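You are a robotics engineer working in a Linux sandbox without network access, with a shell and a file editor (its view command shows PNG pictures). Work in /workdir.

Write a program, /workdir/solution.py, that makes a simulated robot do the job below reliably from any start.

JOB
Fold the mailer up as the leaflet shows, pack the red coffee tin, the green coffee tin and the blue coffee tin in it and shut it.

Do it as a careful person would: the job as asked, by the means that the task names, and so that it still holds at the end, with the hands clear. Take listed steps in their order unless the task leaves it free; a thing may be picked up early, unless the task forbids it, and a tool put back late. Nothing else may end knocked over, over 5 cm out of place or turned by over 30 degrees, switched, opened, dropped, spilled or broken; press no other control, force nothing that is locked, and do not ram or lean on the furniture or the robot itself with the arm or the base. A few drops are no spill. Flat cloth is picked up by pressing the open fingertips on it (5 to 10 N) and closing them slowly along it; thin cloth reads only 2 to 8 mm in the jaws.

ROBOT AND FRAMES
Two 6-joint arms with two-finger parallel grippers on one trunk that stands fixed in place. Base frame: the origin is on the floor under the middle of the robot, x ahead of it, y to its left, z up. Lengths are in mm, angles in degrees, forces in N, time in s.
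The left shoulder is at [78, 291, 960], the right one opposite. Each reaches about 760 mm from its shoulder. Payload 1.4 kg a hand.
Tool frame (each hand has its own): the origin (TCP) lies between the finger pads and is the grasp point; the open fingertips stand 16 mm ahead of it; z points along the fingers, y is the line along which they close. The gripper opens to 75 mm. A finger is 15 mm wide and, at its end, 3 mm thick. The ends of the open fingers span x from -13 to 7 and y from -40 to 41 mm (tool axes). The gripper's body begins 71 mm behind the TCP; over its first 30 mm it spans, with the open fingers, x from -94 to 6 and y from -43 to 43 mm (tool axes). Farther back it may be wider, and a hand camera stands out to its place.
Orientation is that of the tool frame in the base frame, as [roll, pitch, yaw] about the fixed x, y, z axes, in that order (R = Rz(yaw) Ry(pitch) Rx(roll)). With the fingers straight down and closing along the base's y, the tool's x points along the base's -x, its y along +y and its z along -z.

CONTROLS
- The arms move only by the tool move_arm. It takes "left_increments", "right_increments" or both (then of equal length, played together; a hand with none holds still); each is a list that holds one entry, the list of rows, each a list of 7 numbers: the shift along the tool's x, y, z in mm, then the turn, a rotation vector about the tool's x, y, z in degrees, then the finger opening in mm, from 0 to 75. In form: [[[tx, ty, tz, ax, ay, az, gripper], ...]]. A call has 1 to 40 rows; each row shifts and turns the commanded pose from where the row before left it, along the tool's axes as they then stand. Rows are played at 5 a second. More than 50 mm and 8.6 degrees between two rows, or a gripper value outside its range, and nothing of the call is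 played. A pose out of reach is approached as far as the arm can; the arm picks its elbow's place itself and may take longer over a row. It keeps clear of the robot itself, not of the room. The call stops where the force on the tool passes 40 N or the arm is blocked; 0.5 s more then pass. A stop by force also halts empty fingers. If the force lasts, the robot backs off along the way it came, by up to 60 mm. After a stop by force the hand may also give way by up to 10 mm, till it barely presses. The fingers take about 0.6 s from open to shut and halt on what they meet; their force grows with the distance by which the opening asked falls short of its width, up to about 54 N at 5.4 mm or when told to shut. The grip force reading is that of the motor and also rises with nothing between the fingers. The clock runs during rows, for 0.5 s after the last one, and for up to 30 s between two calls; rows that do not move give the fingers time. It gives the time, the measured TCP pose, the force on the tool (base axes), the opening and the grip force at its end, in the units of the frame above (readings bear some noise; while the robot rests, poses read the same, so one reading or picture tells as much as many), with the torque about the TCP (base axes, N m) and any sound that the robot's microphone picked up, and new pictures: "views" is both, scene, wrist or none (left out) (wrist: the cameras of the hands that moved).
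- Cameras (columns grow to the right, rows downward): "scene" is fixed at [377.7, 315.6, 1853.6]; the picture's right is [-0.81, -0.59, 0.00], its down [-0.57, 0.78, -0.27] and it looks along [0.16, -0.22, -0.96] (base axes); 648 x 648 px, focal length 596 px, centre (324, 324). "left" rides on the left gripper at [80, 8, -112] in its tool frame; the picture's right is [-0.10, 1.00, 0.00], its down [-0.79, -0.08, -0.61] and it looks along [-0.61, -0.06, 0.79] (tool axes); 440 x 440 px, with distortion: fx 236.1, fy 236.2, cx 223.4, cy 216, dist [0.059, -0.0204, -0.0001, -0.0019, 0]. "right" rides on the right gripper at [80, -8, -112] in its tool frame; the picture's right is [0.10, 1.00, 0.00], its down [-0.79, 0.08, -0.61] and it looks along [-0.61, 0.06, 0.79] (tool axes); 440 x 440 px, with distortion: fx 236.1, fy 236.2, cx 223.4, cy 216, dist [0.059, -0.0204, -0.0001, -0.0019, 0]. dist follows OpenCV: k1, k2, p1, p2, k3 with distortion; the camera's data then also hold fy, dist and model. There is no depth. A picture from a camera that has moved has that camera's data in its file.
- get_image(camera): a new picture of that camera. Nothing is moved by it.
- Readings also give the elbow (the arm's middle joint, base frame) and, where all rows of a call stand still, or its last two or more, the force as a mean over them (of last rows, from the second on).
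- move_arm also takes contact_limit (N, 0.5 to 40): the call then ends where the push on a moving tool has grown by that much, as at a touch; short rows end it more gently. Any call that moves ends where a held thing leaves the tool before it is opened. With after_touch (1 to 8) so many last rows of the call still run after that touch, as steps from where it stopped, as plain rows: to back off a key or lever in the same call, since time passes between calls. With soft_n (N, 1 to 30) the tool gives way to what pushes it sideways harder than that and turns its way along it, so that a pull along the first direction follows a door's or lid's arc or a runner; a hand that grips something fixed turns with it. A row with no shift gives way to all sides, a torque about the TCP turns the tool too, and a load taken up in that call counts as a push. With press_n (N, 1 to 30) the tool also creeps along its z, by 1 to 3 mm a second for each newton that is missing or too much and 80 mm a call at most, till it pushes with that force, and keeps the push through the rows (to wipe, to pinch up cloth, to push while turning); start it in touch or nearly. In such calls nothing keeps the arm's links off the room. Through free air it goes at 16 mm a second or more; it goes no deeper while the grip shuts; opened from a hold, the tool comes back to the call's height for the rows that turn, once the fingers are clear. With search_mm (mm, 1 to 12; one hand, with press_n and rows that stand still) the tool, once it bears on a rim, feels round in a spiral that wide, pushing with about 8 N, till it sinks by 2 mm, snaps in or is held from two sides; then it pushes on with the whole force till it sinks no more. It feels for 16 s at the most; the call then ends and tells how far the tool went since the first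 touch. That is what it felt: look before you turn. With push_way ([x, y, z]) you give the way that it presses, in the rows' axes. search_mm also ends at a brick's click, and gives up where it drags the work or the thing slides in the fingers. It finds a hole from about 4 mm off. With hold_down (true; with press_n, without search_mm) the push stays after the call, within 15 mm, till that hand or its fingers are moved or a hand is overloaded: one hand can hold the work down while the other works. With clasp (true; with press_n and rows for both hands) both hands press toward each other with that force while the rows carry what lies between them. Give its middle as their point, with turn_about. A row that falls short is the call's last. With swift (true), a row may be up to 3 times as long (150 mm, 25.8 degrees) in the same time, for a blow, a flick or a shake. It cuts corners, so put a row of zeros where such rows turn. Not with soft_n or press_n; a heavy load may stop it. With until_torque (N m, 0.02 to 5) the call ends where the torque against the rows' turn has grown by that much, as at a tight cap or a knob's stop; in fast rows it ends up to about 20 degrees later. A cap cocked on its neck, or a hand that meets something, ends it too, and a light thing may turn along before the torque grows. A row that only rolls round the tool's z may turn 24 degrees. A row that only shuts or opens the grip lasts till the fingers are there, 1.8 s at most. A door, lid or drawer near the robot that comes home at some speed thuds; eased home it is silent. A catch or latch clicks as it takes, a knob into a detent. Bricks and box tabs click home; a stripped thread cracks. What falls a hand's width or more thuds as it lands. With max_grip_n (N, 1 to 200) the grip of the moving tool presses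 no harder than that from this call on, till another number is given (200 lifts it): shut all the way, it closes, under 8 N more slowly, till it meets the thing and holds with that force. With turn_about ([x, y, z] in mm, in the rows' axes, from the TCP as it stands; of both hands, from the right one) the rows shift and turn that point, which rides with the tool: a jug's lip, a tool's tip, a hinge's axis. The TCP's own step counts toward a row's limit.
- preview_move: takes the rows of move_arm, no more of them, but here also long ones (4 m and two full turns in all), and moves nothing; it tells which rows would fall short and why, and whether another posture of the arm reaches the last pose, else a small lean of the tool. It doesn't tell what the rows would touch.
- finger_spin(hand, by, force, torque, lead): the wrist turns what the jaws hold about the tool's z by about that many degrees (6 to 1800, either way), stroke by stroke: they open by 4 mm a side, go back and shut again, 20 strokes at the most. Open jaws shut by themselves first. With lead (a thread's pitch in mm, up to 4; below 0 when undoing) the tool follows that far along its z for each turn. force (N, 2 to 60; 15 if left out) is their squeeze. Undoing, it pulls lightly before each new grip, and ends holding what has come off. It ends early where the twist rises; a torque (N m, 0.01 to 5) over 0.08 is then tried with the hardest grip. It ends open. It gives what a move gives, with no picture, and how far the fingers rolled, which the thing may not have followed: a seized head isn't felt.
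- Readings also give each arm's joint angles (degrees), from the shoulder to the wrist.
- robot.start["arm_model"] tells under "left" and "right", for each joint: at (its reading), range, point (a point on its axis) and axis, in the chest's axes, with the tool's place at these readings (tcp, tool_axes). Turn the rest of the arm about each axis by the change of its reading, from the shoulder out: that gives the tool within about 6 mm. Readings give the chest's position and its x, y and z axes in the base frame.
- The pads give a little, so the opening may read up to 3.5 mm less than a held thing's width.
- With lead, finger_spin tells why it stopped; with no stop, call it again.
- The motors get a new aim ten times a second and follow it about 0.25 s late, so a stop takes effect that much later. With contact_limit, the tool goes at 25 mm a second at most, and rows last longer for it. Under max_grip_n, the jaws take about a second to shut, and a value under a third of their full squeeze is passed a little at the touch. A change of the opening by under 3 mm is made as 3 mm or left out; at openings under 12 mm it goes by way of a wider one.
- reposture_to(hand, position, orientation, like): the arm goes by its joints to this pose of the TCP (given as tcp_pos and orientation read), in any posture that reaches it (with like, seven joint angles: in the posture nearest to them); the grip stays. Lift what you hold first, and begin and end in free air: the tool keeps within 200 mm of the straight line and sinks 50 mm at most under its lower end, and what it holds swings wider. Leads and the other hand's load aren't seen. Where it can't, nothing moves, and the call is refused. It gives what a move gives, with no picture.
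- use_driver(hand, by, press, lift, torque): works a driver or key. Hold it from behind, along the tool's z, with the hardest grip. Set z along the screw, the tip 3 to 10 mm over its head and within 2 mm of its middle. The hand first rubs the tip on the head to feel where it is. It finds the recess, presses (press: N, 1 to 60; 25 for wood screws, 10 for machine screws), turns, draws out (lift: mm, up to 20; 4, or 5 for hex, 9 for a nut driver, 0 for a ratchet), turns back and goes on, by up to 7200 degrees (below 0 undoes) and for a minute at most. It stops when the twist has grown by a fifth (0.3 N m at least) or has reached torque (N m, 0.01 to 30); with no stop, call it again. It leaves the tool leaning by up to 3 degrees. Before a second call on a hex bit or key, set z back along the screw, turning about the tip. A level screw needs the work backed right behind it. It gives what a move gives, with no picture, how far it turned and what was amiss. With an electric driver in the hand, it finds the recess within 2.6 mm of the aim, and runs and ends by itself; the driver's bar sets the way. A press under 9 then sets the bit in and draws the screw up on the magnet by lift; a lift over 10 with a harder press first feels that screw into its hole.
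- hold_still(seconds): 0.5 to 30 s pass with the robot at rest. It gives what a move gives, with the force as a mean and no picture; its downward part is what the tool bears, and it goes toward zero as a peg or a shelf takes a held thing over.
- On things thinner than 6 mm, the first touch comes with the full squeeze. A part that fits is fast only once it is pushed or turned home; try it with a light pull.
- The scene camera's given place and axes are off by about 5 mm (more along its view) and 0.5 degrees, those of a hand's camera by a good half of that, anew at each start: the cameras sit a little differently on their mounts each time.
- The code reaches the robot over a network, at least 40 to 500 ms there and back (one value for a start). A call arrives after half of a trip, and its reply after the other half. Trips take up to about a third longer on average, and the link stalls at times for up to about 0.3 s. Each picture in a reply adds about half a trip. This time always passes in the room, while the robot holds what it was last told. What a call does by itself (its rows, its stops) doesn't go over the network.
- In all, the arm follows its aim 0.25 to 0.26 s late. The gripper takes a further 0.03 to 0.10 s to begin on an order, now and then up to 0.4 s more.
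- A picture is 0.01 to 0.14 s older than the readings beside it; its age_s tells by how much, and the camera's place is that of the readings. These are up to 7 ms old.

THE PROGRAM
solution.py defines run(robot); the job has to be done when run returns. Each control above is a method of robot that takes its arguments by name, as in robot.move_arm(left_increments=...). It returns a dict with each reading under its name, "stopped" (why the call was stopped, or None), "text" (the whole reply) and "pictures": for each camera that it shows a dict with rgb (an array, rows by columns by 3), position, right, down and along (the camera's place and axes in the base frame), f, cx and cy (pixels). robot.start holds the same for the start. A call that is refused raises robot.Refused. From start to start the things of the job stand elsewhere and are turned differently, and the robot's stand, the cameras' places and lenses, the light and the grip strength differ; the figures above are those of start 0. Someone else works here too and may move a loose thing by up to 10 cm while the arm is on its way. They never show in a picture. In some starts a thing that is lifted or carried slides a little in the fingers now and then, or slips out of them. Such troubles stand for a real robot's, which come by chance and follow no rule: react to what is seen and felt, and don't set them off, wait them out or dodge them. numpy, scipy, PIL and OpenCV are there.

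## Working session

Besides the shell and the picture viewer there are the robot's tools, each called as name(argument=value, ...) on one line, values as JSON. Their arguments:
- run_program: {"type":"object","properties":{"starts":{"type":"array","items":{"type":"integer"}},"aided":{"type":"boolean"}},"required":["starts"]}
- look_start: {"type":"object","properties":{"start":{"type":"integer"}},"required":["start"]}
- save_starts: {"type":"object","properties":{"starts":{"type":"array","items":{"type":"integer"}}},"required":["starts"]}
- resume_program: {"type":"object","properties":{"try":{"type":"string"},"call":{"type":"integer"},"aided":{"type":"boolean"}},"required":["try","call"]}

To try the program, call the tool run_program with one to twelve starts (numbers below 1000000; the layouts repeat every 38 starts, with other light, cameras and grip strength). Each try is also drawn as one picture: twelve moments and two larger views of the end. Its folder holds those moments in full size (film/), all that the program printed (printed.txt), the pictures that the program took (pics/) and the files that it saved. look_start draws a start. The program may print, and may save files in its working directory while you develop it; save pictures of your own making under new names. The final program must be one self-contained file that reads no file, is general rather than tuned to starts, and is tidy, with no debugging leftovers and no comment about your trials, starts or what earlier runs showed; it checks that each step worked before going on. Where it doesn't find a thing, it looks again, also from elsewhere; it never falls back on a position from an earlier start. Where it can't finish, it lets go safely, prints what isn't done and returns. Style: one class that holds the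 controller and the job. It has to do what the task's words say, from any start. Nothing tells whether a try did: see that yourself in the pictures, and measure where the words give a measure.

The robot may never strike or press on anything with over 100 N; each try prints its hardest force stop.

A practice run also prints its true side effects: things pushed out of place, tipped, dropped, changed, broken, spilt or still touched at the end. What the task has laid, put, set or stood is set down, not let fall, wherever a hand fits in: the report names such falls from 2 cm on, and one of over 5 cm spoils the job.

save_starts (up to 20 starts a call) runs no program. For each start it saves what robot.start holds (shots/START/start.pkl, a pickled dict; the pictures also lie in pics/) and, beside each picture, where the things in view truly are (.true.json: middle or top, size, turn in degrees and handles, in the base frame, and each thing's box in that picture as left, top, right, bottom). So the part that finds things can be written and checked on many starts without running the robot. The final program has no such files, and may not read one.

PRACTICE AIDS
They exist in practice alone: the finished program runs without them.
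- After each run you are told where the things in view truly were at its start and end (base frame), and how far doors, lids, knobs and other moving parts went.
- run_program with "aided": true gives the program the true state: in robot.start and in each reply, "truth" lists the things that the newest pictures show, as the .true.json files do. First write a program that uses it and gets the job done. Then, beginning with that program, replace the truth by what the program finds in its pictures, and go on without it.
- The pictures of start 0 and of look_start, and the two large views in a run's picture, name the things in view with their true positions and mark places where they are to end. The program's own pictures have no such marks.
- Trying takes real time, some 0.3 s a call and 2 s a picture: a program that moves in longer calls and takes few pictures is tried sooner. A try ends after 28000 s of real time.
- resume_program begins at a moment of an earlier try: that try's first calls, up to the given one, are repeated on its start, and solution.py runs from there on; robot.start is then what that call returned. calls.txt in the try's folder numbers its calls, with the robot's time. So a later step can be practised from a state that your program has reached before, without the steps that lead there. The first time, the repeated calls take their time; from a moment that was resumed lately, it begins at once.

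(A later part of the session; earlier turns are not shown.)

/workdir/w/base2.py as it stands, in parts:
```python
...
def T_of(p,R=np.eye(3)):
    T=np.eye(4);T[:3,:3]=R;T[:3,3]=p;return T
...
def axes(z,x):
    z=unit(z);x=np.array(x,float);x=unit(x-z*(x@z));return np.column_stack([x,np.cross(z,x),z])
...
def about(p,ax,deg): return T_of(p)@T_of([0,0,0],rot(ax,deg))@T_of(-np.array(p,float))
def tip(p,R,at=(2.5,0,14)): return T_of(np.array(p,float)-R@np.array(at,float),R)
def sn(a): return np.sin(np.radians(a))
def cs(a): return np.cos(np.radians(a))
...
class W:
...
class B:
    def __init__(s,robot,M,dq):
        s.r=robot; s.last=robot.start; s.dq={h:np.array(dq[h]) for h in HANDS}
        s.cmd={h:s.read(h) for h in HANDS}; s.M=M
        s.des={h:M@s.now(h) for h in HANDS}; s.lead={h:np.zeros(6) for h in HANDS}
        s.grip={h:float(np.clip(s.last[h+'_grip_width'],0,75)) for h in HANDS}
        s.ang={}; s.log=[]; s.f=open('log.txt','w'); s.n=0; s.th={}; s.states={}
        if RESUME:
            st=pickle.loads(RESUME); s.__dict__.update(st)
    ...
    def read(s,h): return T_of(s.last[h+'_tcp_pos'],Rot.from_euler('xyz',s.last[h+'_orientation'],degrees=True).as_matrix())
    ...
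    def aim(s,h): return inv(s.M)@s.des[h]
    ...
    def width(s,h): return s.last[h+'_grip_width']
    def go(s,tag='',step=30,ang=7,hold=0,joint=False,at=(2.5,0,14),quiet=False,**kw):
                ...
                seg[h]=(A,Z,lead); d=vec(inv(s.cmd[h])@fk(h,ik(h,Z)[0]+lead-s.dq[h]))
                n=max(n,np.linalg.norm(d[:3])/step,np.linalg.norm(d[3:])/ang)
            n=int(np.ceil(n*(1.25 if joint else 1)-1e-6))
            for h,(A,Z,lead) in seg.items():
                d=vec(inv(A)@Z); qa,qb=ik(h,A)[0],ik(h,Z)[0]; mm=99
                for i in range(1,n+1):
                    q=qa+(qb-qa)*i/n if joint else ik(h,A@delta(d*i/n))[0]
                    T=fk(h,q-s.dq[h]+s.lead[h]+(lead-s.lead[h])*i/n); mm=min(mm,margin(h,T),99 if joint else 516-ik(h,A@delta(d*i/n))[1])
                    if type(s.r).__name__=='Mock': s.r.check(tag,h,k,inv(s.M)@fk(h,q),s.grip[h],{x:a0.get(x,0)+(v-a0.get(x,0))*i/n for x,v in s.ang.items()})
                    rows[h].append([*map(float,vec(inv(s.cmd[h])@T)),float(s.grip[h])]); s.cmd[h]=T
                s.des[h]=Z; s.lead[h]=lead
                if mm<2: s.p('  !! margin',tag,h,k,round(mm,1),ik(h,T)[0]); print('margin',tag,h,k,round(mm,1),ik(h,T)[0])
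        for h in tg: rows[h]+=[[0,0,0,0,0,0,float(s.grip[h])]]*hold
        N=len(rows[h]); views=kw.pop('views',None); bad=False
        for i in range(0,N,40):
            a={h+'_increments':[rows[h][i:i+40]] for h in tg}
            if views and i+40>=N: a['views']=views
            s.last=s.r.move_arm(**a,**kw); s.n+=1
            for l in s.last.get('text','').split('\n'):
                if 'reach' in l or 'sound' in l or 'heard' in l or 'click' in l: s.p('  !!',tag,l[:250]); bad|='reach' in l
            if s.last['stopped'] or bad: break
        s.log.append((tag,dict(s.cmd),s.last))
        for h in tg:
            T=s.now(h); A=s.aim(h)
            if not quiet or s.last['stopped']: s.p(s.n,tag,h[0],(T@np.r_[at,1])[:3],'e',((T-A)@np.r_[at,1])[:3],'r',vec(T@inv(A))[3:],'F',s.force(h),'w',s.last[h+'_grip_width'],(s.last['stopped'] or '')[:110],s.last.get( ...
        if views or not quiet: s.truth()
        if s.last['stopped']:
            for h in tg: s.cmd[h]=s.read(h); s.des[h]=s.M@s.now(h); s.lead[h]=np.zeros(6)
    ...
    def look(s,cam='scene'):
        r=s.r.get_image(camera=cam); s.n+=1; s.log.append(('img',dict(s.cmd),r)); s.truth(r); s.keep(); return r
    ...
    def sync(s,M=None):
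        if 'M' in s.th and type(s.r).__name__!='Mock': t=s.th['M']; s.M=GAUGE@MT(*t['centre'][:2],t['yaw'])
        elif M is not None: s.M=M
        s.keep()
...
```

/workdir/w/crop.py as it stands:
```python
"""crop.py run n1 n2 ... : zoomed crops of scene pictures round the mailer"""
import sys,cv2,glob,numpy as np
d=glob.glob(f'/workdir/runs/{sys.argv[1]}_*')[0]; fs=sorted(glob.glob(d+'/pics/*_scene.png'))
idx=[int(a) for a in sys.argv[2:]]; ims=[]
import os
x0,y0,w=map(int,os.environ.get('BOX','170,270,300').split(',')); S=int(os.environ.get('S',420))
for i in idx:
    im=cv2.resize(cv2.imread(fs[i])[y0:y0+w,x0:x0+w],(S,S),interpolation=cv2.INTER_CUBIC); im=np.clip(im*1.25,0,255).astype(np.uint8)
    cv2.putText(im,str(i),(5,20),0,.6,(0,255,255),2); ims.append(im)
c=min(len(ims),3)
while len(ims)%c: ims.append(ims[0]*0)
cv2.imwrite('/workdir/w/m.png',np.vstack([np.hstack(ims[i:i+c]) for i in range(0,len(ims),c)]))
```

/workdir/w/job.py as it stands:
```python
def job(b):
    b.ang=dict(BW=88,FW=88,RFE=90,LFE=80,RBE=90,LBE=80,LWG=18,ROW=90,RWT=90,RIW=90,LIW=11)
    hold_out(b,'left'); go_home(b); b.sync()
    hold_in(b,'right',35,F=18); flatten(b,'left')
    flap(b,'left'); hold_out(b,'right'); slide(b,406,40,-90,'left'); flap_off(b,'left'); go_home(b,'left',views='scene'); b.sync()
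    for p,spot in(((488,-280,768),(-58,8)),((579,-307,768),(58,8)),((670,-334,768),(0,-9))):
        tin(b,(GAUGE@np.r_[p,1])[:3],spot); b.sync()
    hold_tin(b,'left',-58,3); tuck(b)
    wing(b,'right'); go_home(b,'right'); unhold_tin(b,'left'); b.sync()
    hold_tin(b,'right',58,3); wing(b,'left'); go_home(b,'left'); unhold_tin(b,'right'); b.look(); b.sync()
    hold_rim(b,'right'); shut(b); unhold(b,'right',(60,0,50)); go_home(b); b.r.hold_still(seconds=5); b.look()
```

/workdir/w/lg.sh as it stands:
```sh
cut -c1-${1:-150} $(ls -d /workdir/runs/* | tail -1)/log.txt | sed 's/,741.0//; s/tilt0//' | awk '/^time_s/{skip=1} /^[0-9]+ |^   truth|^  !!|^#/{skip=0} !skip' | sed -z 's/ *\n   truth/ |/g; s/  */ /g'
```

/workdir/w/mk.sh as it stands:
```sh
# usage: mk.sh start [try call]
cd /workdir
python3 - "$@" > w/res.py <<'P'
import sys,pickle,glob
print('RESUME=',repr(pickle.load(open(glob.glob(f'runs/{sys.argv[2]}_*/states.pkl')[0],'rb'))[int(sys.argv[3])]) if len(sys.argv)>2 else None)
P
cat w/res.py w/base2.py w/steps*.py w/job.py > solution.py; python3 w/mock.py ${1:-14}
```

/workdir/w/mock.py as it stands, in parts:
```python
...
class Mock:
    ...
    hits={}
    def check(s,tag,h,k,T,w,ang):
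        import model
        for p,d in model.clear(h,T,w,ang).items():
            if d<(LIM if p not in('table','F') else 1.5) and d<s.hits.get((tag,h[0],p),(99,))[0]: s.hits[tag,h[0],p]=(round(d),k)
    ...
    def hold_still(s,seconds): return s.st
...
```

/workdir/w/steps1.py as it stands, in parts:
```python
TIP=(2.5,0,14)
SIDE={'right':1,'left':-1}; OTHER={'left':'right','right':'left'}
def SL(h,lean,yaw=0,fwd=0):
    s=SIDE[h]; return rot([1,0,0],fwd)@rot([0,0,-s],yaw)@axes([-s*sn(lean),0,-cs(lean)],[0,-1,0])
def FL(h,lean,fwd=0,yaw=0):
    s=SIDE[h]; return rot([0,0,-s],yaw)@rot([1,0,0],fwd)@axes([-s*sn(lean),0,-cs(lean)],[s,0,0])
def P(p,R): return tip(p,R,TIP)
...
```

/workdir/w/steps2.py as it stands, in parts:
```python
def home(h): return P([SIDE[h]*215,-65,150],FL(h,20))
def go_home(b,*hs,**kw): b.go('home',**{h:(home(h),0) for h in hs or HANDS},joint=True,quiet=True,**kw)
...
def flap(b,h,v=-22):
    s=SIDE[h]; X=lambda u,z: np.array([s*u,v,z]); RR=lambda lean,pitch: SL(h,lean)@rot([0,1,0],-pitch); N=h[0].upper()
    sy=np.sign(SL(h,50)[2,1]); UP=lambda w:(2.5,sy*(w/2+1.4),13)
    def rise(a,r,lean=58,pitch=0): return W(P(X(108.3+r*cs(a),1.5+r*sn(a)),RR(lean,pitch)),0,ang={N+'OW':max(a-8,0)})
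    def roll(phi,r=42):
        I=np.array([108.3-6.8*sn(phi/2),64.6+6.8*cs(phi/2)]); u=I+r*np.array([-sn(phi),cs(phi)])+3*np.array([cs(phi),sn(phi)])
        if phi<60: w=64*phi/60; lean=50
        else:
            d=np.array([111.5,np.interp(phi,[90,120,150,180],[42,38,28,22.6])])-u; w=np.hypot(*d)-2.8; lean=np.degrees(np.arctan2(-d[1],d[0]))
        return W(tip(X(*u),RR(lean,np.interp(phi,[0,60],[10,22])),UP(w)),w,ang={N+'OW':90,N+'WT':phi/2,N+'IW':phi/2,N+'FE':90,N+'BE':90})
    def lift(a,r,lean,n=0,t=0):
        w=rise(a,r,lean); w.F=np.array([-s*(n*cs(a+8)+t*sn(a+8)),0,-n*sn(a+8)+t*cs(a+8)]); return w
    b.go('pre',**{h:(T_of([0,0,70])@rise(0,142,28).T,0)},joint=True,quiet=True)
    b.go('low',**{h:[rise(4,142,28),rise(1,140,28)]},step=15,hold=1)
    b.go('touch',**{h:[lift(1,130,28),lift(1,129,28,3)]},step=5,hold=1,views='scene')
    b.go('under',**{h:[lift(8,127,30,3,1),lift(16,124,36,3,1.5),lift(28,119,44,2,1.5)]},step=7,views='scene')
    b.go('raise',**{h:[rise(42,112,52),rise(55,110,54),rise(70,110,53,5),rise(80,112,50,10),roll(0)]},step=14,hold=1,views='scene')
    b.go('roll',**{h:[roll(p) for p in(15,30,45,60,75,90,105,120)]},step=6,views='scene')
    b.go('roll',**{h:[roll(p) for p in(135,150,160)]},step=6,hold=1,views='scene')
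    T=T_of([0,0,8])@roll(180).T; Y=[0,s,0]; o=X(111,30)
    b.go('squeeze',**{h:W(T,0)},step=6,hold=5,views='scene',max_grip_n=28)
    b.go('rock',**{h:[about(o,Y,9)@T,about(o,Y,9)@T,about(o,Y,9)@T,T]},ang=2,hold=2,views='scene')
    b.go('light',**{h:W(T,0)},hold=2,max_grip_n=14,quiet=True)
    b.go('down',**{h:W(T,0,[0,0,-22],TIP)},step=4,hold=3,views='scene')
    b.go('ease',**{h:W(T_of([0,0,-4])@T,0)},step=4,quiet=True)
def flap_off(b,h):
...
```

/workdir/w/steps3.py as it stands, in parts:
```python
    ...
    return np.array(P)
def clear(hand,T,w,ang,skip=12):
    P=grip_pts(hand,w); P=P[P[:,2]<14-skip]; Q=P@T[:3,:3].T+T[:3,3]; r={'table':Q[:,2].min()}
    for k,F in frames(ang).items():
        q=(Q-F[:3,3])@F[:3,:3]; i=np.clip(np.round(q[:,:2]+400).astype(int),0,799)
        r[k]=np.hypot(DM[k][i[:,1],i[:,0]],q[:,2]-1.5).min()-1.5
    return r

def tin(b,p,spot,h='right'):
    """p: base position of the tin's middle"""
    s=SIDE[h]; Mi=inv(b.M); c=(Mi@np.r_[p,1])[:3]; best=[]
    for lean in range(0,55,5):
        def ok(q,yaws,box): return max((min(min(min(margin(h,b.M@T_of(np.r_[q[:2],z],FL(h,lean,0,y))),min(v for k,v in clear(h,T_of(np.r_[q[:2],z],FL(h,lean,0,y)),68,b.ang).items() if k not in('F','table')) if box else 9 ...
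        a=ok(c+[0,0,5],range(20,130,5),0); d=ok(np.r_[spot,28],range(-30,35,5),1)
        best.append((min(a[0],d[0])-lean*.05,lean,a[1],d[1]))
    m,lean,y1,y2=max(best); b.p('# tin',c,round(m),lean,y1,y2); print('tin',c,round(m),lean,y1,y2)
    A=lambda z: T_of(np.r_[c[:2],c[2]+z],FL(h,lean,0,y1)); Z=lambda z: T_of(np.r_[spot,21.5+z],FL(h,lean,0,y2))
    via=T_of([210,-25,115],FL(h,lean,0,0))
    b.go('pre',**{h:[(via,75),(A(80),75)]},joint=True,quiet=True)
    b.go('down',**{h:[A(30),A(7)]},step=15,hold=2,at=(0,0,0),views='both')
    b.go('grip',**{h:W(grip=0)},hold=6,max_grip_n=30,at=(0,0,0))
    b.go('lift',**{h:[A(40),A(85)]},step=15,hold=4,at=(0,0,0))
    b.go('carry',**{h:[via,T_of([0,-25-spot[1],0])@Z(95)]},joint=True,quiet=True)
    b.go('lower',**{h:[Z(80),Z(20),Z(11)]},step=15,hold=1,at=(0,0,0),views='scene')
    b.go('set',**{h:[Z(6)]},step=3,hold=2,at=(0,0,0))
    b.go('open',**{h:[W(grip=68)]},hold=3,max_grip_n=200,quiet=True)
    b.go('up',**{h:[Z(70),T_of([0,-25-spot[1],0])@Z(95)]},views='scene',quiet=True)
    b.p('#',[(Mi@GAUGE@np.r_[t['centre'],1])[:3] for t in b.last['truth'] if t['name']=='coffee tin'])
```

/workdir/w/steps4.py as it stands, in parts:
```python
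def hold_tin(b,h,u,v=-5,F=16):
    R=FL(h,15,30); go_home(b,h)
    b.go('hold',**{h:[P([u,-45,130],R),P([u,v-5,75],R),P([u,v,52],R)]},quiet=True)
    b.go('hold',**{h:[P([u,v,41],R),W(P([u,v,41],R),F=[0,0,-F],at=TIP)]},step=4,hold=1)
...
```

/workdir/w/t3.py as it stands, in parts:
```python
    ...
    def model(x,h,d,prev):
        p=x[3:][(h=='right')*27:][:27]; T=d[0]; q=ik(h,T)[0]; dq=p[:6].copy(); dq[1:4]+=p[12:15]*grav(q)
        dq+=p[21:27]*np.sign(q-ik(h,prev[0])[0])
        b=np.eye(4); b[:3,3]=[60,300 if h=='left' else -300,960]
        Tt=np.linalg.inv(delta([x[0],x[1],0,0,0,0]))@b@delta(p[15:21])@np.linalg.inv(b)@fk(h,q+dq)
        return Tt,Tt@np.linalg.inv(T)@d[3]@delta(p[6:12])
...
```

View /workdir/w/m.png

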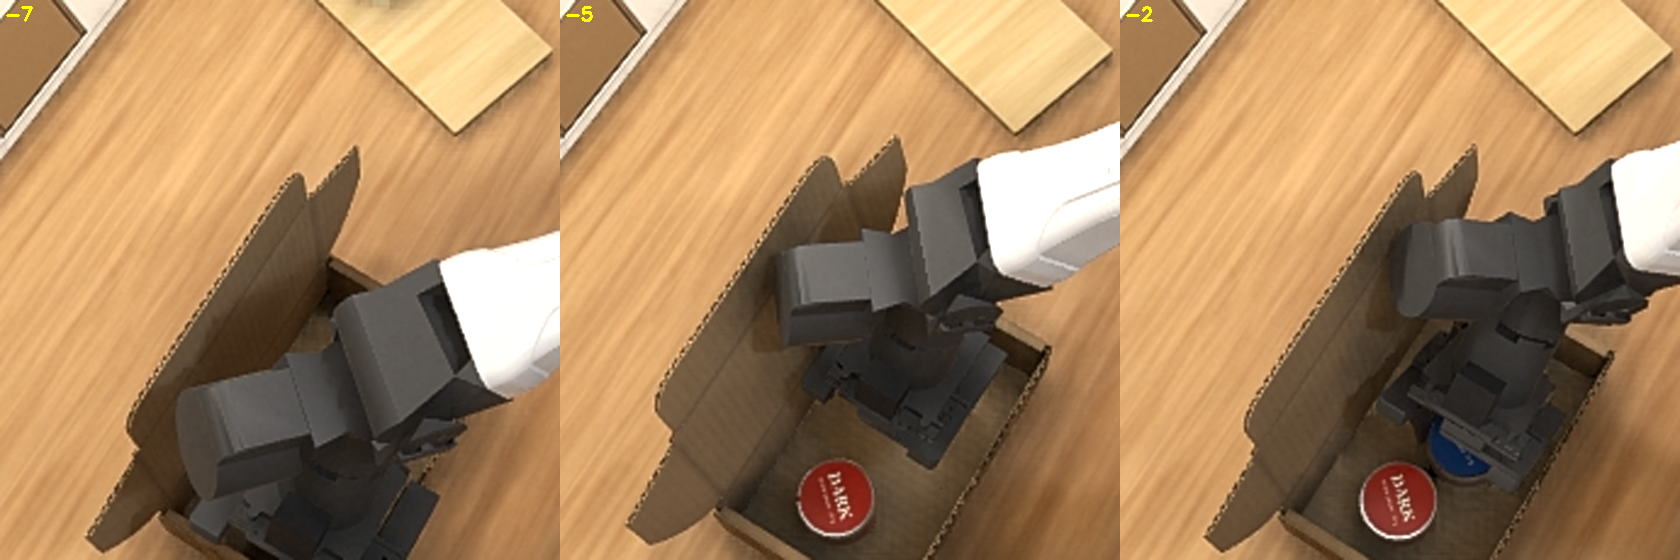

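```bash
cd /workdir; python3 - <<'E'
s=open('w/model.py').read()
s=s.replace("def clear(hand,T,w,ang,skip=12):","""def housing(hand,T,M):
    B=M@T; Wc=B[:3,3]-166.5*B[:3,2]-44*B[:3,0]; d=Wc-[60,300 if hand=='left' else -300,960.]; er=np.r_[d[:2],0]/np.hypot(*d[:2]); et=np.array([-er[1],er[0],0])
    ax=np.cross(B[:3,2],et); ax/=np.linalg.norm(ax); c=np.cross(ax,et)
    Q=np.array([Wc+ax*l+31*(et*np.cos(a)+c*np.sin(a)) for l in(40,60,82) for a in np.arange(12)*np.pi/6])
    return (Q-M[:3,3])@M[:3,:3]
def clear(hand,T,w,ang,M,skip=12):""")
s=s.replace("Q=P@T[:3,:3].T+T[:3,3];","Q=np.r_[P@T[:3,:3].T+T[:3,3],housing(hand,T,M)];")
open('w/model.py','w').write(s)
t=open('w/steps3.py').read(); t=s+t[t.index('def tin('):]
t=t.replace("68,b.ang)","68,b.ang,b.M)")
open('w/steps3.py','w').write(t)
m=open('w/mock.py').read().replace("def check(s,tag,h,k,T,w,ang)","def check(s,tag,h,k,T,w,ang,M)").replace("model.clear(h,T,w,ang)","model.clear(h,T,w,ang,M)")
open('w/mock.py','w').write(m)
b=open('w/base2.py').read().replace("for x,v in s.ang.items()})","for x,v in s.ang.items()},s.M)")
b=b.replace("bad|='reach' in l","bad|='reach' in l; s.clicks+=l.count('click')").replace("s.ang={};","s.ang={}; s.clicks=0;")
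open('w/base2.py','w').write(b)
s=open('w/steps2.py').read()
i=s.index("    b.go('rock'"); j=s.index("    b.go('ease'")
s=s[:i]+'''    c0=b.clicks
    for k in range(4):
        A=about(o,Y,11)@T
        b.go('rock',**{h:[A,A,A,T]},ang=2.5,hold=2,max_grip_n=28,views='scene')
        if b.width(h)<10.5: break
    b.go('light',**{h:W(T,0)},hold=2,max_grip_n=14,quiet=True)
    for F in(20,26):
        b.go('down',**{h:W(T,0,[0,0,-F],TIP)},step=4,hold=3,views='scene')
        if b.clicks>c0: break
'''+s[j:]
open('w/steps2.py','w').write(s)
j=open('w/job.py').read().replace("(-58,8)","(-58,-12)").replace("(58,8)","(58,-12)").replace("(0,-9)","(0,5)").replace("    hold_tin(b,'left',-58,3)","    go_home(b); hold_tin(b,'left',-58,-12)").replace("58,3)","58,-12)")
open('w/job.py','w').write(j)
E
sh w/mk.sh 14 040 166 | grep 'margin\|mock\|tin\|Err\|hold\|lower\|set/'
```

```text
near unhold/l L:5@1 LWG:2@0
tin [325 74 28] 8 30 75 5
tin [353 165 28] 6 25 75 10
tin [381 256 28] 6 50 75 10
mock time 319
```

resume_program(try="runs/040_start14", call=166, aided=true)

```text
start 14: the program ran to its end; ended at 766 s after 116 calls; force stops 0; side effects: none; picture: runs/045_start14/film.png
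truly, at the start (base frame, mm): mailer middle [353.0, 66.0, 741.0], turned -102.0 degrees; coffee tin middle [488.0, -280.0, 768.0], turned 64.0 degrees; mailer inside top [357.0, 65.0, 743.0], turned -102.0 degrees; coffee tin middle [579.0, -307.0, 768.0], turned 73.0 degrees; coffee tin middle [670.0, -334.0, 768.0], turned 82.0 degrees; mailer front wall middle [258.0, 86.0, 741.0], turned to 0.0 degrees (shut 90.0, open 0.0); mailer right front ear middle [231.0, -46.0, 741.0], turned to -0.0 degrees (shut 90.0, open 0.0); mailer right outer wall middle [324.0, -71.0, 741.0], turned to 0.0 degrees (shut 90.0, open 0.0); mailer right wall top middle [317.0, -106.0, 741.0], turned to 0.0 degrees (shut 90.0, open 0.0); mailer right inner wall middle [310.0, -139.0, 741.0], turned to 0.0 degrees (shut 90.0, open 0.0); mailer back wall middle [449.0, 45.0, 741.0], turned to -0.0 degrees (shut 90.0, open 0.0); mailer right back ear middle [420.0, -86.0, 741.0], turned to 0.0 degrees (shut 90.0, open 0.0); mailer left front ear middle [286.0, 217.0, 741.0], turned to -0.0 degrees (shut 90.0, open 0.0); mailer left outer wall middle [382.0, 202.0, 741.0], turned to 0.0 degrees (shut 90.0, open 0.0); mailer left wall top middle [389.0, 237.0, 741.0], turned to 0.0 degrees (shut 90.0, open 0.0); mailer left back ear middle [476.0, 177.0, 741.0], turned to 0.0 degrees (shut 90.0, open 0.0)
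truly, at the end (base frame, mm): mailer middle [316.0, 57.0, 742.0], turned -96.0 degrees; coffee tin middle [360.0, 108.0, 762.0], turned 129.0 degrees; mailer inside top [320.0, 57.0, 743.0], turned -96.0 degrees; coffee tin middle [346.0, -16.0, 762.0], turned 130.0 degrees; coffee tin middle [353.0, 49.0, 762.0], turned 145.0 degrees; mailer left lid wing middle [369.0, 171.0, 865.0], turned to 19.1 degrees (shut 90.0, open 0.0); mailer right lid wing middle [343.0, -66.0, 866.0], turned to 17.4 degrees (shut 90.0, open 0.0); mailer left wall top middle [328.0, 162.0, 804.0], turned to 94.9 degrees (shut 90.0, open 0.0); mailer right wall top middle [304.0, -47.0, 804.0], turned to 91.8 degrees (shut 90.0, open 0.0); mailer left outer wall middle [328.0, 165.0, 773.0], turned to 89.6 degrees (shut 90.0, open 0.0); mailer left front ear middle [291.0, 166.0, 772.0], turned to 89.6 degrees (shut 90.0, open 0.0); mailer left back ear middle [365.0, 157.0, 772.0], turned to 89.6 degrees (shut 90.0, open 0.0); mailer right outer wall middle [304.0, -51.0, 773.0], turned to 89.6 degrees (shut 90.0, open 0.0); mailer right back ear middle [341.0, -52.0, 772.0], turned to 89.6 degrees (shut 90.0, open 0.0); mailer right inner wall middle [304.0, -44.0, 773.0], turned to 87.6 degrees (shut 90.0, open 0.0); mailer tuck flap middle [317.0, 57.0, 920.0], turned to 88.8 degrees (shut 90.0, open 0.0)
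truly, parts that move: mailer front wall turns from 90 (shut) to 0 (open) degrees: 0 at the start, 0 to 89.7 on the way, 89.7 at the end; mailer right front ear turns from 90 (shut) to 0 (open) degrees: -0 at the start, -0 to 89.6 on the way, 89.6 at the end; mailer right outer wall turns from 90 (shut) to 0 (open) degrees: 0 at the start, 0 to 89.6 on the way, 89.6 at the end; mailer right wall top turns from 90 (shut) to 0 (open) degrees: 0 at the start, 0 to 91.8 on the way, 91.8 at the end; mailer right inner wall turns from 90 (shut) to 0 (open) degrees: 0 at the start, 0 to 98.5 on the way, 87.6 at the end; mailer back wall turns from 90 (shut) to 0 (open) degrees: -0 at the start, -0 to 91.2 on the way, 89 at the end; mailer right back ear turns from 90 (shut) to 0 (open) degrees: 0 at the start, 0 to 89.6 on the way, 89.6 at the end; mailer left front ear turns from 90 (shut) to 0 (open) degrees: -0 at the start, -0 to 90 on the way, 89.6 at the end
tin [327 72 28] 8 30 75 5
tin [356 166 28] 6 25 75 10
tin [385 257 28] 6 50 75 10
```

```bash
cd /workdir; sh w/lg.sh 170 | sed 's/ r \[[^]]*\] F/ F/' | grep -v '^[0-9]* \(down\|grip\|lift\) r' | tail -n +9
```

```text
182 roll l [-98 -17.4 29] e [0.2 4.2 3.4] F [-0.9 -1.2 4.1] w 24.5 | @0,1,0 LOW=89
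183 squeeze l [-100 -17.0 30] e [5.2 4.7 0.4] F [-0.1 1.1 -5.8] w 19.5 | @0,1,0
184 rock l [-103 -19.9 32] e [2.0 1.7 1.9] F [-1.2 -0.8 3.0] w 12.0 | @0,0,0 LOW=90
185 rock l [-106 -19.9 31] e [-0.6 1.7 1.5] F [-0.9 -3.4 2.2] w 9.0 | @0,0,0
 !! down heard: click, click
187 down l [-105 -19.9 29] e [-0.1 1.8 -0.3] F [-0.1 1.6 17.1] w 9.2 | @0,0,0 BW=89 FW=89
191 slide l [-13.4 -16.9 30] e [-2.0 1.9 2.8] F [-1.0 -0.7 0.8] w 9.0 | @92,-1,-2
192 off l [-135 -63 127] e [-0.2 3.4 -0.8] F [1.5 2.3 0.6] w 34.0 | @-2,0,0 LOW=90 LWT=80 | @-2,0,0
# tin [327 72 28] 8 30 75 5
199 lower r [-54 -13.1 32] e [3.9 -1.1 -0.7] F [0.3 1.2 0.0] w 53.8 | @0,0,-0
200 set r [-55 -13.5 30] e [3.3 -1.5 2.2] F [2.0 -1.5 3.9] w 53.8 | @0,0,-0 | @-0,-3,-0 L=-0
# [array([-52, -15.1, 21]), array([356, 163, 28]), array([384, 253, 28])]
# tin [356 166 28] 6 25 75 10
208 lower r [61 -12.6 34] e [2.9 -0.6 1.2] F [-0.4 0.5 0.3] w 53.2 | @0,0,-0
209 set r [61 -13.2 29] e [2.7 -1.2 1.8] F [1.0 -1.5 5.2] w 53.2 | @0,0,-0 L=-1 | @-0,-1,-0
# [array([-52, -13.1, 21]), array([62, -14.1, 21]), array([385, 256, 28])]
# tin [385 257 28] 6 50 75 10
217 lower r [2.4 4.4 32] e [2.4 -0.6 -0.6] F [-0.0 -1.6 0.8] w 53.8 | @0,-0,-0
218 set r [0.0 5.4 29] e [0.0 0.4 1.5] F [1.5 -1.3 4.3] w 53.8 | @0,-0,-0 | @0,-0,-0
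# [array([-52, -12.1, 21]), array([62, -13.1, 21]), array([1.1, 6.0, 21])]
224 hold l [-59 -12.8 41] e [-1.3 -0.8 0.3] F [0.8 1.3 14.1] w 0.0 | @0,-0,-0
226 in r [63 66 221] e [0.9 -0.7 -0.7] F [-0.2 1.4 0.5] w 50.2 | @0,-0,-0
228 roll r [62 46 213] e [0.1 0.7 0.4] F [1.8 0.1 3.3] w 2.5 | @0,-0,-0 TF=43
229 roll r [63 37 197] e [1.3 0.2 2.6] F [1.7 -0.2 1.5] w 2.5 | @0,-0,-0 TF=83
230 back r [63 48 214] e [0.7 1.5 0.2] F [0.5 -0.8 1.6] w 2.5 | @0,-0,-0 TF=42
231 open r [110 26 236] e [3.0 0.9 -1.6] F [-1.3 2.3 0.0] w 30.5 | @0,-0,-0
233 push r [50 55 216] e [-0.0 3.0 -0.8] F [-0.9 2.4 2.1] w 56.5 | @0,-0,-0 BW=91 L=8 TF=50
234 push r [50 46 188] e [-0.2 -0.4 5.0] F [1.8 -3.0 9.9] w 49.2 | @0,-0,-0 L=11 TF=106
235 push r [49 53 157] e [-0.9 -2.6 1.3] F [1.7 -2.6 3.8] w 28.5 | @0,-0,-0 L=3 TF=152
236 squeeze r [49 51 150] e [-0.8 -8.4 -0.8] F [1.0 -2.9 3.5] w 8.0 | @0,1,-0 BW=90 L=10 TF=172 | @0,1,-0 L=-0 TF=92
240 wing r [135 41 127] e [-1.5 -1.9 -0.1] F [0.6 4.9 -0.3] w 0.0 | @1,-3,-2 BW=91 L=10 RWG=16
241 wing r [117 33 130] e [1.2 8.4 3.1] F [2.6 4.5 0.3] w 0.0 | @1,-5,-3 L=16
242 wing r [77 60 136] e [10.6 18.5 9.2] F [6.9 3.3 3.0] w 0.0 | @1,-6,-4 RWG=39 RWT=81
243 wing r [68 79 135] e [11.6 18.9 7.7] F [5.7 -0.0 0.3] w 0.0 | @-0,-6,-4 L=15 RWG=43 RWT=82 | @-0,-13,-8 L=6 RWG=20
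250 hold r [59 -12.1 41] e [1.0 -0.1 0.1] F [0.6 -1.2 19.6] w 0.0 | @0,-0,0 RIW=97
253 wing l [-134 36 129] e [2.7 -6.8 2.0] F [-1.4 4.9 -0.5] w 0.0 | @0,-0,0 L=12 LWG=27
254 wing l [-118 35 131] e [-2.2 10.2 3.7] F [-3.4 5.7 0.7] w 0.0 | @0,-0,0 L=16 LWG=33
255 wing l [-81 63 137] e [-14.4 22 9.7] F [-9.9 0.8 3.9] w 0.0 | @4,1,-1 L=16 LIW=96 LWG=46 LWT=83
256 wing l [-73 83 137] e [-17.1 23 9.5] F [-5.8 0.4 2.5] w 0.0 | @7,6,-3 L=12 LWG=56 | @7,-5,4 L=7 LWG=27 | @7,-5,4
265 hold r [144 -35 35] e [38 -14.6 -33] F [0.6 0.6 0.2] w 0.0 | @-15,11,6 BW=89
267 down l [-32 44 158] e [-1.6 0.8 1.6] F [0.2 -0.6 1.9] w 75.0 | @-15,11,6 TF=91
268 lid l [-36 -5.8 152] e [-6.3 -11.0 -3.2] F [1.5 2.2 0.7] w 75.0 | @-12,-14,9 BW=91 L=10
269 lid l [-36 -22 146] e [-5.5 -10.4 -3.9] F [0.7 2.2 0.6] w 75.0 | @-10,-30,11 L=11
270 lid l [-35 -32 138] e [-5.2 -5.7 -3.4] F [-0.1 1.1 0.8] w 75.0 | @-9,-40,12 L=12
271 lid l [-35 -53 120] e [-5.2 -4.7 -1.6] F [1.4 2.2 1.3] w 75.0 | @-5,-64,14
272 tuck l [-35 -23 120] e [-4.7 7.9 9.1] F [0.1 -0.8 11.6] w 50.5 | @-7,-82,2 L=12 TF=106
273 enter l [-36 -19.4 122] e [-6.0 19.3 32] F [-3.6 -5.9 22] w 50.5 | @-4,-79,3,tilt1 BW=90 L=24 LWG=26 LWT=84 TF=114
274 free l [-36 -43 104] e [-6.1 23 12.7] F [0.6 -3.0 19.2] w 75.0 | @-6,-68,-1,tilt2 L=16 LWG=24 TF=108
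275 home l [-37 -30 90] e [-7.4 42 25] F [-2.9 -1.5 29] w 75.0 | @-6,-63,-1,tilt21 L=40 LIW=84 LWG=18 LWT=95 RIW=90 RWG=13 RWT=90 TF=113
276 press l [-36 -25 87] e [-5.9 47 24] F [-1.2 2.6 33] w 75.0 | @-6,-61,-1,tilt26 BW=89 L=47 LWG=9 RIW=88 RWG=8 RWT=92
277 off l [-152 -46 184] e [-2.5 1.0 -0.3] F [2.0 2.2 1.6] w 75.0 | @-8,-70,-3 L=18 LWG=19 RWG=14 TF=89 | @-13,-72,-3 FW=90 RWG=17
# calls 281
```

```bash
cd /workdir; cat > w/steps4.py <<'E'
def hold_tin(b,h,u,v=-12,F=22):
    R=FL(h,30,28); go_home(b,h)
    b.go('hold',**{h:[P([u*1.5,-55,130],R),P([u,v-8,75],R),P([u,v,52],R)]},quiet=True)
    b.go('hold',**{h:[P([u,v,41],R),W(P([u,v,41],R),F=[0,0,-F],at=TIP)]},step=4,hold=1)
def unhold_tin(b,h):
    T=b.aim(h); b.go('unhold',**{h:[T,T_of([0,0,8])@T]},step=6,quiet=True)
    b.go('unhold',**{h:[T_of([0,-8,35])@T,T_of([SIDE[h]*30,-45,90])@T,home(h)]},quiet=True)
def wing(b,h,top=172,z=132,lean=58):
    s=SIDE[h]; E=h[0].upper()+'WG'; Hn=np.array([97.2*s,67.5,z]); d=lambda a: np.array([s*cs(a),-sn(a),0]); nb=lambda a: np.array([s*sn(a),cs(a),0])
    sy=np.sign(FL(h,0)[1,1])
    G=lambda a,back=0,g=None: W(P(Hn+30*d(a),FL(h,lean,0,a))@T_of([0,0,-back]),g,ang=None if back else {E:a})
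    def Q(a,F=3.5):
        w=np.interp(a,[75,100],[10,30]); at=(2.5,sy*(w/2+1.4),14)
        return W(tip(Hn+np.interp(a,[75,105],[32,42])*d(a)+3*nb(a)+[0,np.interp(a,[100,160],[0,6]),-4],FL(h,lean,0,np.interp(a,[75,130],[70,80])),at),w,-F*nb(a),at,ang={E:min(max(a,88),165)})
    b.go('pre',**{h:[W(P([s*200,0,150],FL(h,45)),50),G(0,50,50)]},joint=True,quiet=True)
    b.go('in',**{h:[G(0)]},step=20,hold=1,views='scene')
    b.go('grip',**{h:W(grip=0)},hold=5,max_grip_n=20,quiet=True)
    b.go('roll',**{h:[G(a) for a in np.linspace(0,70,8)[1:]]},hold=1,views='scene')
    for a1,a2 in((70,110),(110,150),(150,top)):
        b.go('wing',**{h:[Q(a) for a in np.linspace(a1,a2,5)[1:]]},step=10,hold=1,views='scene',max_grip_n=200)
    b.go('back',**{h:[Q(a,0) for a in np.linspace(top,100,5)[1:]]+[T_of([s*12,-8,0])@Q(100).T,T_of([s*25,-55,25])@Q(100).T]},step=20,views='scene',quiet=True)
def tuck(b,h='right',top=84,r=30,u=62,be=35):
    s=SIDE[h]; Hn=np.array([0,66.5,191.5]); R0=axes([-s*cs(be),0,-sn(be)],[s*sn(be),0,-cs(be)])
    G=lambda a,back=0,g=None: W(about(Hn,[1,0,0],a)@P(Hn+[s*u,0,r],R0)@T_of([0,0,-back]),g,ang=None if back else {'TF':a})
    b.go('pre',**{h:[W(P([s*200,0,228],SL(h,50)),50),G(0,70,50)]},joint=True,quiet=True)
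    b.go('in',**{h:[G(0)]},step=20,hold=1,views='both')
    b.go('grip',**{h:W(grip=0)},hold=5,max_grip_n=25,quiet=True)
    b.go('roll',**{h:[G(a) for a in np.linspace(0,top,14)[1:]]},hold=1,views='scene')
    b.go('back',**{h:[G(a) for a in np.linspace(top,42,6)[1:]]},hold=1,quiet=True)
    b.go('open',**{h:[W(grip=30),W(grip=30),G(42,55)]},max_grip_n=200,views='scene')
    R=FL(h,10,12); sy=-np.sign(R[1,1])
    def Q(a,off=3,r=47):
        p=Hn+[s*25,0,0]+r*np.array([0,-sn(a),cs(a)])+off*np.array([0,cs(a),sn(a)]); w=56 if a<90 else 69-p[1]
        return W(tip(p,R,(2.5,sy*(w/2+1.4),14)),w,ang={'TF':max(a,42)})
    b.go('pre',**{h:[(T_of([s*70,0,20])@Q(35,20).T,56),Q(35,20)]},joint=True,quiet=True)
    for a1,a2 in((35,70),(70,110),(110,150)):
        b.go('push',**{h:[Q(a) for a in np.linspace(a1,a2,6)[1:]]},step=8,hold=1,views='scene')
def shut(b,h='right'):
    u=25*SIDE[h]; Hn=np.array([66.5,64.5]); d=lambda a: np.array([-sn(a),cs(a)]); nb=lambda a: np.array([cs(a),sn(a)]); sy=np.sign(FL(h,0)[1,1])
    def G(L,F=6): return W(P([u,*(Hn+86*d(L)-2.5*nb(L))],FL(h,10,L+2)),0,-F*np.r_[0,d(L)],TIP,ang={'L':L,'TF':170})
    def Q(L,fwd=10,TF=None,F=0,s=90):
        p=Hn+s*d(L)+3*nb(L); w=75
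        if TF: q=p-(Hn+127*d(L)+40*d(L+TF)+3*nb(L+TF)); w=np.hypot(*q)-2.8; fwd=np.degrees(np.arctan2(q[1],q[0]))
        at=(2.5,sy*(w/2+1.4),14)
        return W(tip([u,*p],FL(h,10,fwd),at),w,-F*np.r_[0,nb(L)],at,ang={'L':max(L,0),'TF':TF or 90})
    b.go('squeeze',**{h:G(8,0)},hold=6,max_grip_n=20,views='scene')
    unhold_tin(b,OTHER[h])
    for L1,L2 in((8,25),(25,40),(40,54)):
        b.go('lid',**{h:[G(L) for L in np.linspace(L1,L2,4)[1:]]},step=8,ang=4,hold=1,views='scene')
    b.go('tuck',**{h:[Q(55,TF=150,F=1.5),Q(56,TF=135,F=1.5),Q(58,TF=120,F=1.5)]},step=6,hold=1,views='scene',max_grip_n=200)
    b.go('enter',**{h:[Q(L,TF=118,F=2) for L in(62,66,70)]},step=5,hold=1,views='scene')
    b.go('free',**{h:[Q(71,TF=100,F=3),Q(72,15,F=4),Q(74,5,F=4)]},step=5,hold=1,views='scene')
    b.go('home',**{h:[Q(L,5,F=5) for L in(78,84,88)]},step=5,hold=1,views='scene')
    b.go('press',**{h:[Q(89,5,F=16)]},step=5,hold=3,views='scene')
    b.go('off',**{h:[Q(89,5),Q(80,5),Q(50,5),T_of([SIDE[h]*120,0,60])@Q(50,5).T]},step=10,views='scene')
E
cat > w/job.py <<'E'
def job(b):
    go_home(b); hold_tin(b,'right',58); wing(b,'left'); go_home(b,'left'); unhold_tin(b,'right'); b.look(); b.sync()
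    hold_tin(b,'left',-56); wing(b,'right'); b.sync(); tuck(b); shut(b); go_home(b); b.r.hold_still(seconds=5); b.look()
E
grep -n 'hold l' runs/045*/log.txt | head -2;  sh w/mk.sh 14 045 220
```

```text
72:224 hold l [-59 -12.8 41] e [-1.3 -0.8 0.3] r [0.3 -0.1 -0.2] F [0.8 1.3 14.1] w 0.0  
near grip/l LWG:-1@0
near roll/l LWG:-1@0
near wing/l LWG:0@1
near wing/l LWG:1@3
near wing/l LWG:-1@2 L:5@3
near back/l LWG:-1@0
near grip/r RWG:-1@0
near roll/r RWG:-1@0
near wing/r RWG:0@1
near wing/r RWG:1@3
near wing/r RWG:-1@2 L:5@3
near back/r RWG:-1@0
near grip/r TF:-1@0
near roll/r TF:-1@8
near back/r TF:-1@4
margin pre right 0 -17.2 [35 54 13.8 94 2.6 -59]
margin pre right 1 -12.8 [41 59 13.8 89 0.8 -53]
near pre/r TF:4@1
margin push right 0 -23.0 [43 59 13.8 89 0.4 -51]
margin push right 1 -9.0 [43 59 13.8 89 0.4 -51]
margin push right 2 -4.4 [43 59 13.8 89 0.3 -51]
margin push right 3 0.0 [44 58 17.1 87 0.2 -50]
near push/r TF:5@1
near push/r L:-1@3 TF:-1@4
near squeeze/r L:-1@0 TF:-1@0
near lid/r L:-1@2 TF:-1@2
near lid/r L:-1@2 TF:-1@2
near lid/r L:-1@2 TF:-1@2
near tuck/r L:-1@0 TF:-1@0
near enter/r L:2@0
near free/r L:5@0
near off/r L:5@2
mock time 130
```

```bash
cd /workdir; sed -i 's/FL(h,10,/FL(h,20,/g; s/\[s\*25,0,0\]/[s*45,0,0]/; s/u=25\*SIDE/u=45*SIDE/' w/steps4.py; sh w/mk.sh 14 045 220 | grep -v near
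```

```text
mock time 131
```

resume_program(try="runs/045_start14", call=220, aided=true)

```text
start 14: the program ran to its end; ended at 743 s after 52 calls; force stops 0; side effects: none; picture: runs/046_start14/film.png
truly, at the start (base frame, mm): mailer middle [353.0, 66.0, 741.0], turned -102.0 degrees; coffee tin middle [488.0, -280.0, 768.0], turned 64.0 degrees; mailer inside top [357.0, 65.0, 743.0], turned -102.0 degrees; coffee tin middle [579.0, -307.0, 768.0], turned 73.0 degrees; coffee tin middle [670.0, -334.0, 768.0], turned 82.0 degrees; mailer front wall middle [258.0, 86.0, 741.0], turned to 0.0 degrees (shut 90.0, open 0.0); mailer right front ear middle [231.0, -46.0, 741.0], turned to -0.0 degrees (shut 90.0, open 0.0); mailer right outer wall middle [324.0, -71.0, 741.0], turned to 0.0 degrees (shut 90.0, open 0.0); mailer right wall top middle [317.0, -106.0, 741.0], turned to 0.0 degrees (shut 90.0, open 0.0); mailer right inner wall middle [310.0, -139.0, 741.0], turned to 0.0 degrees (shut 90.0, open 0.0); mailer back wall middle [449.0, 45.0, 741.0], turned to -0.0 degrees (shut 90.0, open 0.0); mailer right back ear middle [420.0, -86.0, 741.0], turned to 0.0 degrees (shut 90.0, open 0.0); mailer left front ear middle [286.0, 217.0, 741.0], turned to -0.0 degrees (shut 90.0, open 0.0); mailer left outer wall middle [382.0, 202.0, 741.0], turned to 0.0 degrees (shut 90.0, open 0.0); mailer left wall top middle [389.0, 237.0, 741.0], turned to 0.0 degrees (shut 90.0, open 0.0); mailer left back ear middle [476.0, 177.0, 741.0], turned to 0.0 degrees (shut 90.0, open 0.0)
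truly, at the end (base frame, mm): mailer middle [386.0, 37.0, 741.0], turned -94.0 degrees; mailer right lid wing middle [376.0, -58.0, 822.0], turned to 92.1 degrees (shut 90.0, open 0.0); mailer right wall top middle [378.0, -68.0, 805.0], turned to 80.8 degrees (shut 90.0, open 0.0); mailer left lid wing middle [391.0, 134.0, 822.0], turned to 91.3 degrees (shut 90.0, open 0.0); mailer left wall top middle [395.0, 142.0, 805.0], turned to 80.3 degrees (shut 90.0, open 0.0); mailer right outer wall middle [378.0, -71.0, 773.0], turned to 89.6 degrees (shut 90.0, open 0.0); mailer right inner wall middle [379.0, -64.0, 775.0], turned to 98.5 degrees (shut 90.0, open 0.0); mailer left front ear middle [358.0, 145.0, 772.0], turned to 89.6 degrees (shut 90.0, open 0.0); mailer right back ear middle [414.0, -70.0, 771.0], turned to 89.6 degrees (shut 90.0, open 0.0); mailer left outer wall middle [395.0, 145.0, 773.0], turned to 89.6 degrees (shut 90.0, open 0.0); mailer left back ear middle [430.0, 139.0, 771.0], turned to 89.6 degrees (shut 90.0, open 0.0); mailer tuck flap middle [334.0, 41.0, 850.0], turned to 103.1 degrees (shut 90.0, open 0.0); mailer lid middle [398.0, 36.0, 840.0], turned to 55.2 degrees (shut 90.0, open 0.0); mailer front wall middle [320.0, 42.0, 773.0], turned to 89.3 degrees (shut 90.0, open 0.0); mailer back wall middle [452.0, 32.0, 773.0], turned to 91.2 degrees (shut 90.0, open 0.0); sample board middle [579.0, -307.0, 745.0], turned 73.0 degrees
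truly, parts that move: mailer front wall turns from 90 (shut) to 0 (open) degrees: 0 at the start, 0 to 89.5 on the way, 89.3 at the end; mailer right front ear turns from 90 (shut) to 0 (open) degrees: -0 at the start, -0 to 89.6 on the way, 89.6 at the end; mailer right outer wall turns from 90 (shut) to 0 (open) degrees: 0 at the start, 0 to 89.6 on the way, 89.6 at the end; mailer right wall top turns from 90 (shut) to 0 (open) degrees: 0 at the start, 0 to 80.8 on the way, 80.8 at the end; mailer right inner wall turns from 90 (shut) to 0 (open) degrees: 0 at the start, 0 to 98.5 on the way, 98.5 at the end; mailer back wall turns from 90 (shut) to 0 (open) degrees: -0 at the start, -0 to 91.2 on the way, 91.2 at the end; mailer right back ear turns from 90 (shut) to 0 (open) degrees: 0 at the start, 0 to 89.6 on the way, 89.6 at the end; mailer left front ear turns from 90 (shut) to 0 (open) degrees: -0 at the start, -0 to 90 on the way, 89.6 at the end
```

```bash
cd /workdir; sh w/lg.sh 170 | sed 's/ r \[[^]]*\] F/ F/'; BOX=170,250,280 python3 w/crop.py 046 -8 -6 -5 -4 -3 -1
```

```text
224 hold r [57 -12.0 39] e [-1.4 0.0 -2.0] F [-0.8 1.3 20] w 0.0 | @0,-0,-0
226 in l [-131 67 132] e [-3.5 -0.5 -0.2] F [-0.2 1.7 -1.1] w 50.2 | @0,-0,-0
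228 roll l [-109 39 134] e [-1.5 0.0 1.6] F [-1.0 -1.1 1.4] w 2.2 | @0,-0,-0 BW=88 L=1 LWG=69
229 wing l [-71 27 134] e [-1.0 3.2 5.5] F [-3.9 -1.2 -0.4] w 30.5 | @0,-0,-0 BW=91 LWG=117
230 wing l [-42 53 139] e [3.9 6.8 11.0] F [-2.3 -3.1 1.1] w 30.2 | @0,-0,-0 BW=88 L=-6 LWG=157
231 wing l [-38 68 139] e [1.9 5.8 10.6] F [-1.3 -2.7 -0.8] w 30.2 | @0,-0,-0 L=-7 LWG=172 | @0,-0,-0 BW=89 L=-1 LWG=91 | @0,-0,-0
239 hold l [-59 -12.3 42] e [-2.6 -0.3 0.9] F [3.0 6.4 15.8] w 0.0 | @0,-0,-0
241 in r [128 67 133] e [0.4 -0.2 1.3] F [0.8 -0.4 1.6] w 49.5 | @0,-0,-0
243 roll r [108 42 135] e [0.7 2.8 2.9] F [1.9 -3.3 2.8] w 2.5 | @0,-0,-0 BW=88 RWG=68
244 wing r [74 29 131] e [4.8 4.4 3.2] F [5.3 -0.4 -0.1] w 30.5 | @0,-0,-0 BW=91 L=3 RWG=116
245 wing r [41 51 135] e [-5.3 4.8 6.9] F [1.8 -1.9 1.1] w 30.0 | @0,-0,-0 BW=88 L=-5 RWG=159
246 wing r [37 66 136] e [-2.5 4.6 7.8] F [1.5 -4.4 1.4] w 30.0 | @0,-0,-0 BW=87 L=-7 RWG=172 | @0,-0,-0 BW=89 RWG=92
249 in r [63 68 220] e [0.6 1.6 -1.0] F [0.8 -0.8 0.4] w 50.0 | @0,-0,-0 L=-1
251 roll r [63 37 198] e [0.9 0.0 2.9] F [1.5 -1.3 3.1] w 2.5 | @0,-0,-0 L=1 TF=83
253 open r [107 27 238] e [0.1 1.3 0.9] F [-1.9 2.8 -0.1] w 30.5 | @0,-0,-0 TF=41
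255 push r [45 55 217] e [0.4 3.1 0.5] F [2.8 -2.3 -1.7] w 56.5 | @0,-0,-0 BW=91 L=8 TF=48
256 push r [46 46 191] e [0.8 -0.0 7.6] F [0.6 -0.8 10.5] w 49.2 | @0,-0,-0 L=11 TF=100
257 push r [45 53 159] e [0.2 -2.7 3.6] F [1.5 -2.4 3.3] w 28.5 | @0,-0,-0 L=3 TF=150
258 squeeze r [44 50 150] e [-0.6 -2.5 0.6] F [0.4 -0.9 2.8] w 8.0 | @0,-0,-0 L=9 TF=172
261 lid r [44 27 141] e [-1.0 -1.2 0.0] F [-0.8 -2.7 9.2] w 7.8 | @0,3,-0 L=27
262 lid r [44 10.7 127] e [-0.7 1.3 -1.6] F [-1.4 -0.7 4.6] w 7.8 | @0,8,1 L=42
263 lid r [47 -4.1 112] e [1.8 0.5 -1.5] F [-0.9 0.5 2.5] w 7.8 | @3,8,1 L=56
264 tuck r [45 -24 106] e [-0.2 2.6 2.7] F [1.8 0.2 1.5] w 40.8 | @3,-0,-1 L=54 TF=129
265 enter r [46 -35 81] e [1.3 -1.6 -2.3] F [-1.0 0.5 2.6] w 40.8 | @4,-1,-1 L=71 TF=126
266 free r [47 -61 87] e [2.0 -3.1 -1.9] F [0.6 -0.3 1.6] w 75.0 | @9,-20,-5 L=70 TF=103
267 home r [48 -65 66] e [2.7 -3.1 -1.6] F [0.6 0.6 3.5] w 75.0 | @9,-20,-5 L=88
268 press r [50 -67 61] e [4.8 -5.3 -5.0] F [-0.7 0.4 13.2] w 75.0 | @9,-20,-5 L=92
269 off r [166 -38 181] e [1.4 1.0 -0.4] F [-0.3 -1.4 -1.3] w 75.0 | @9,-20,-5 L=55 | @9,-20,-5
# calls 271
```

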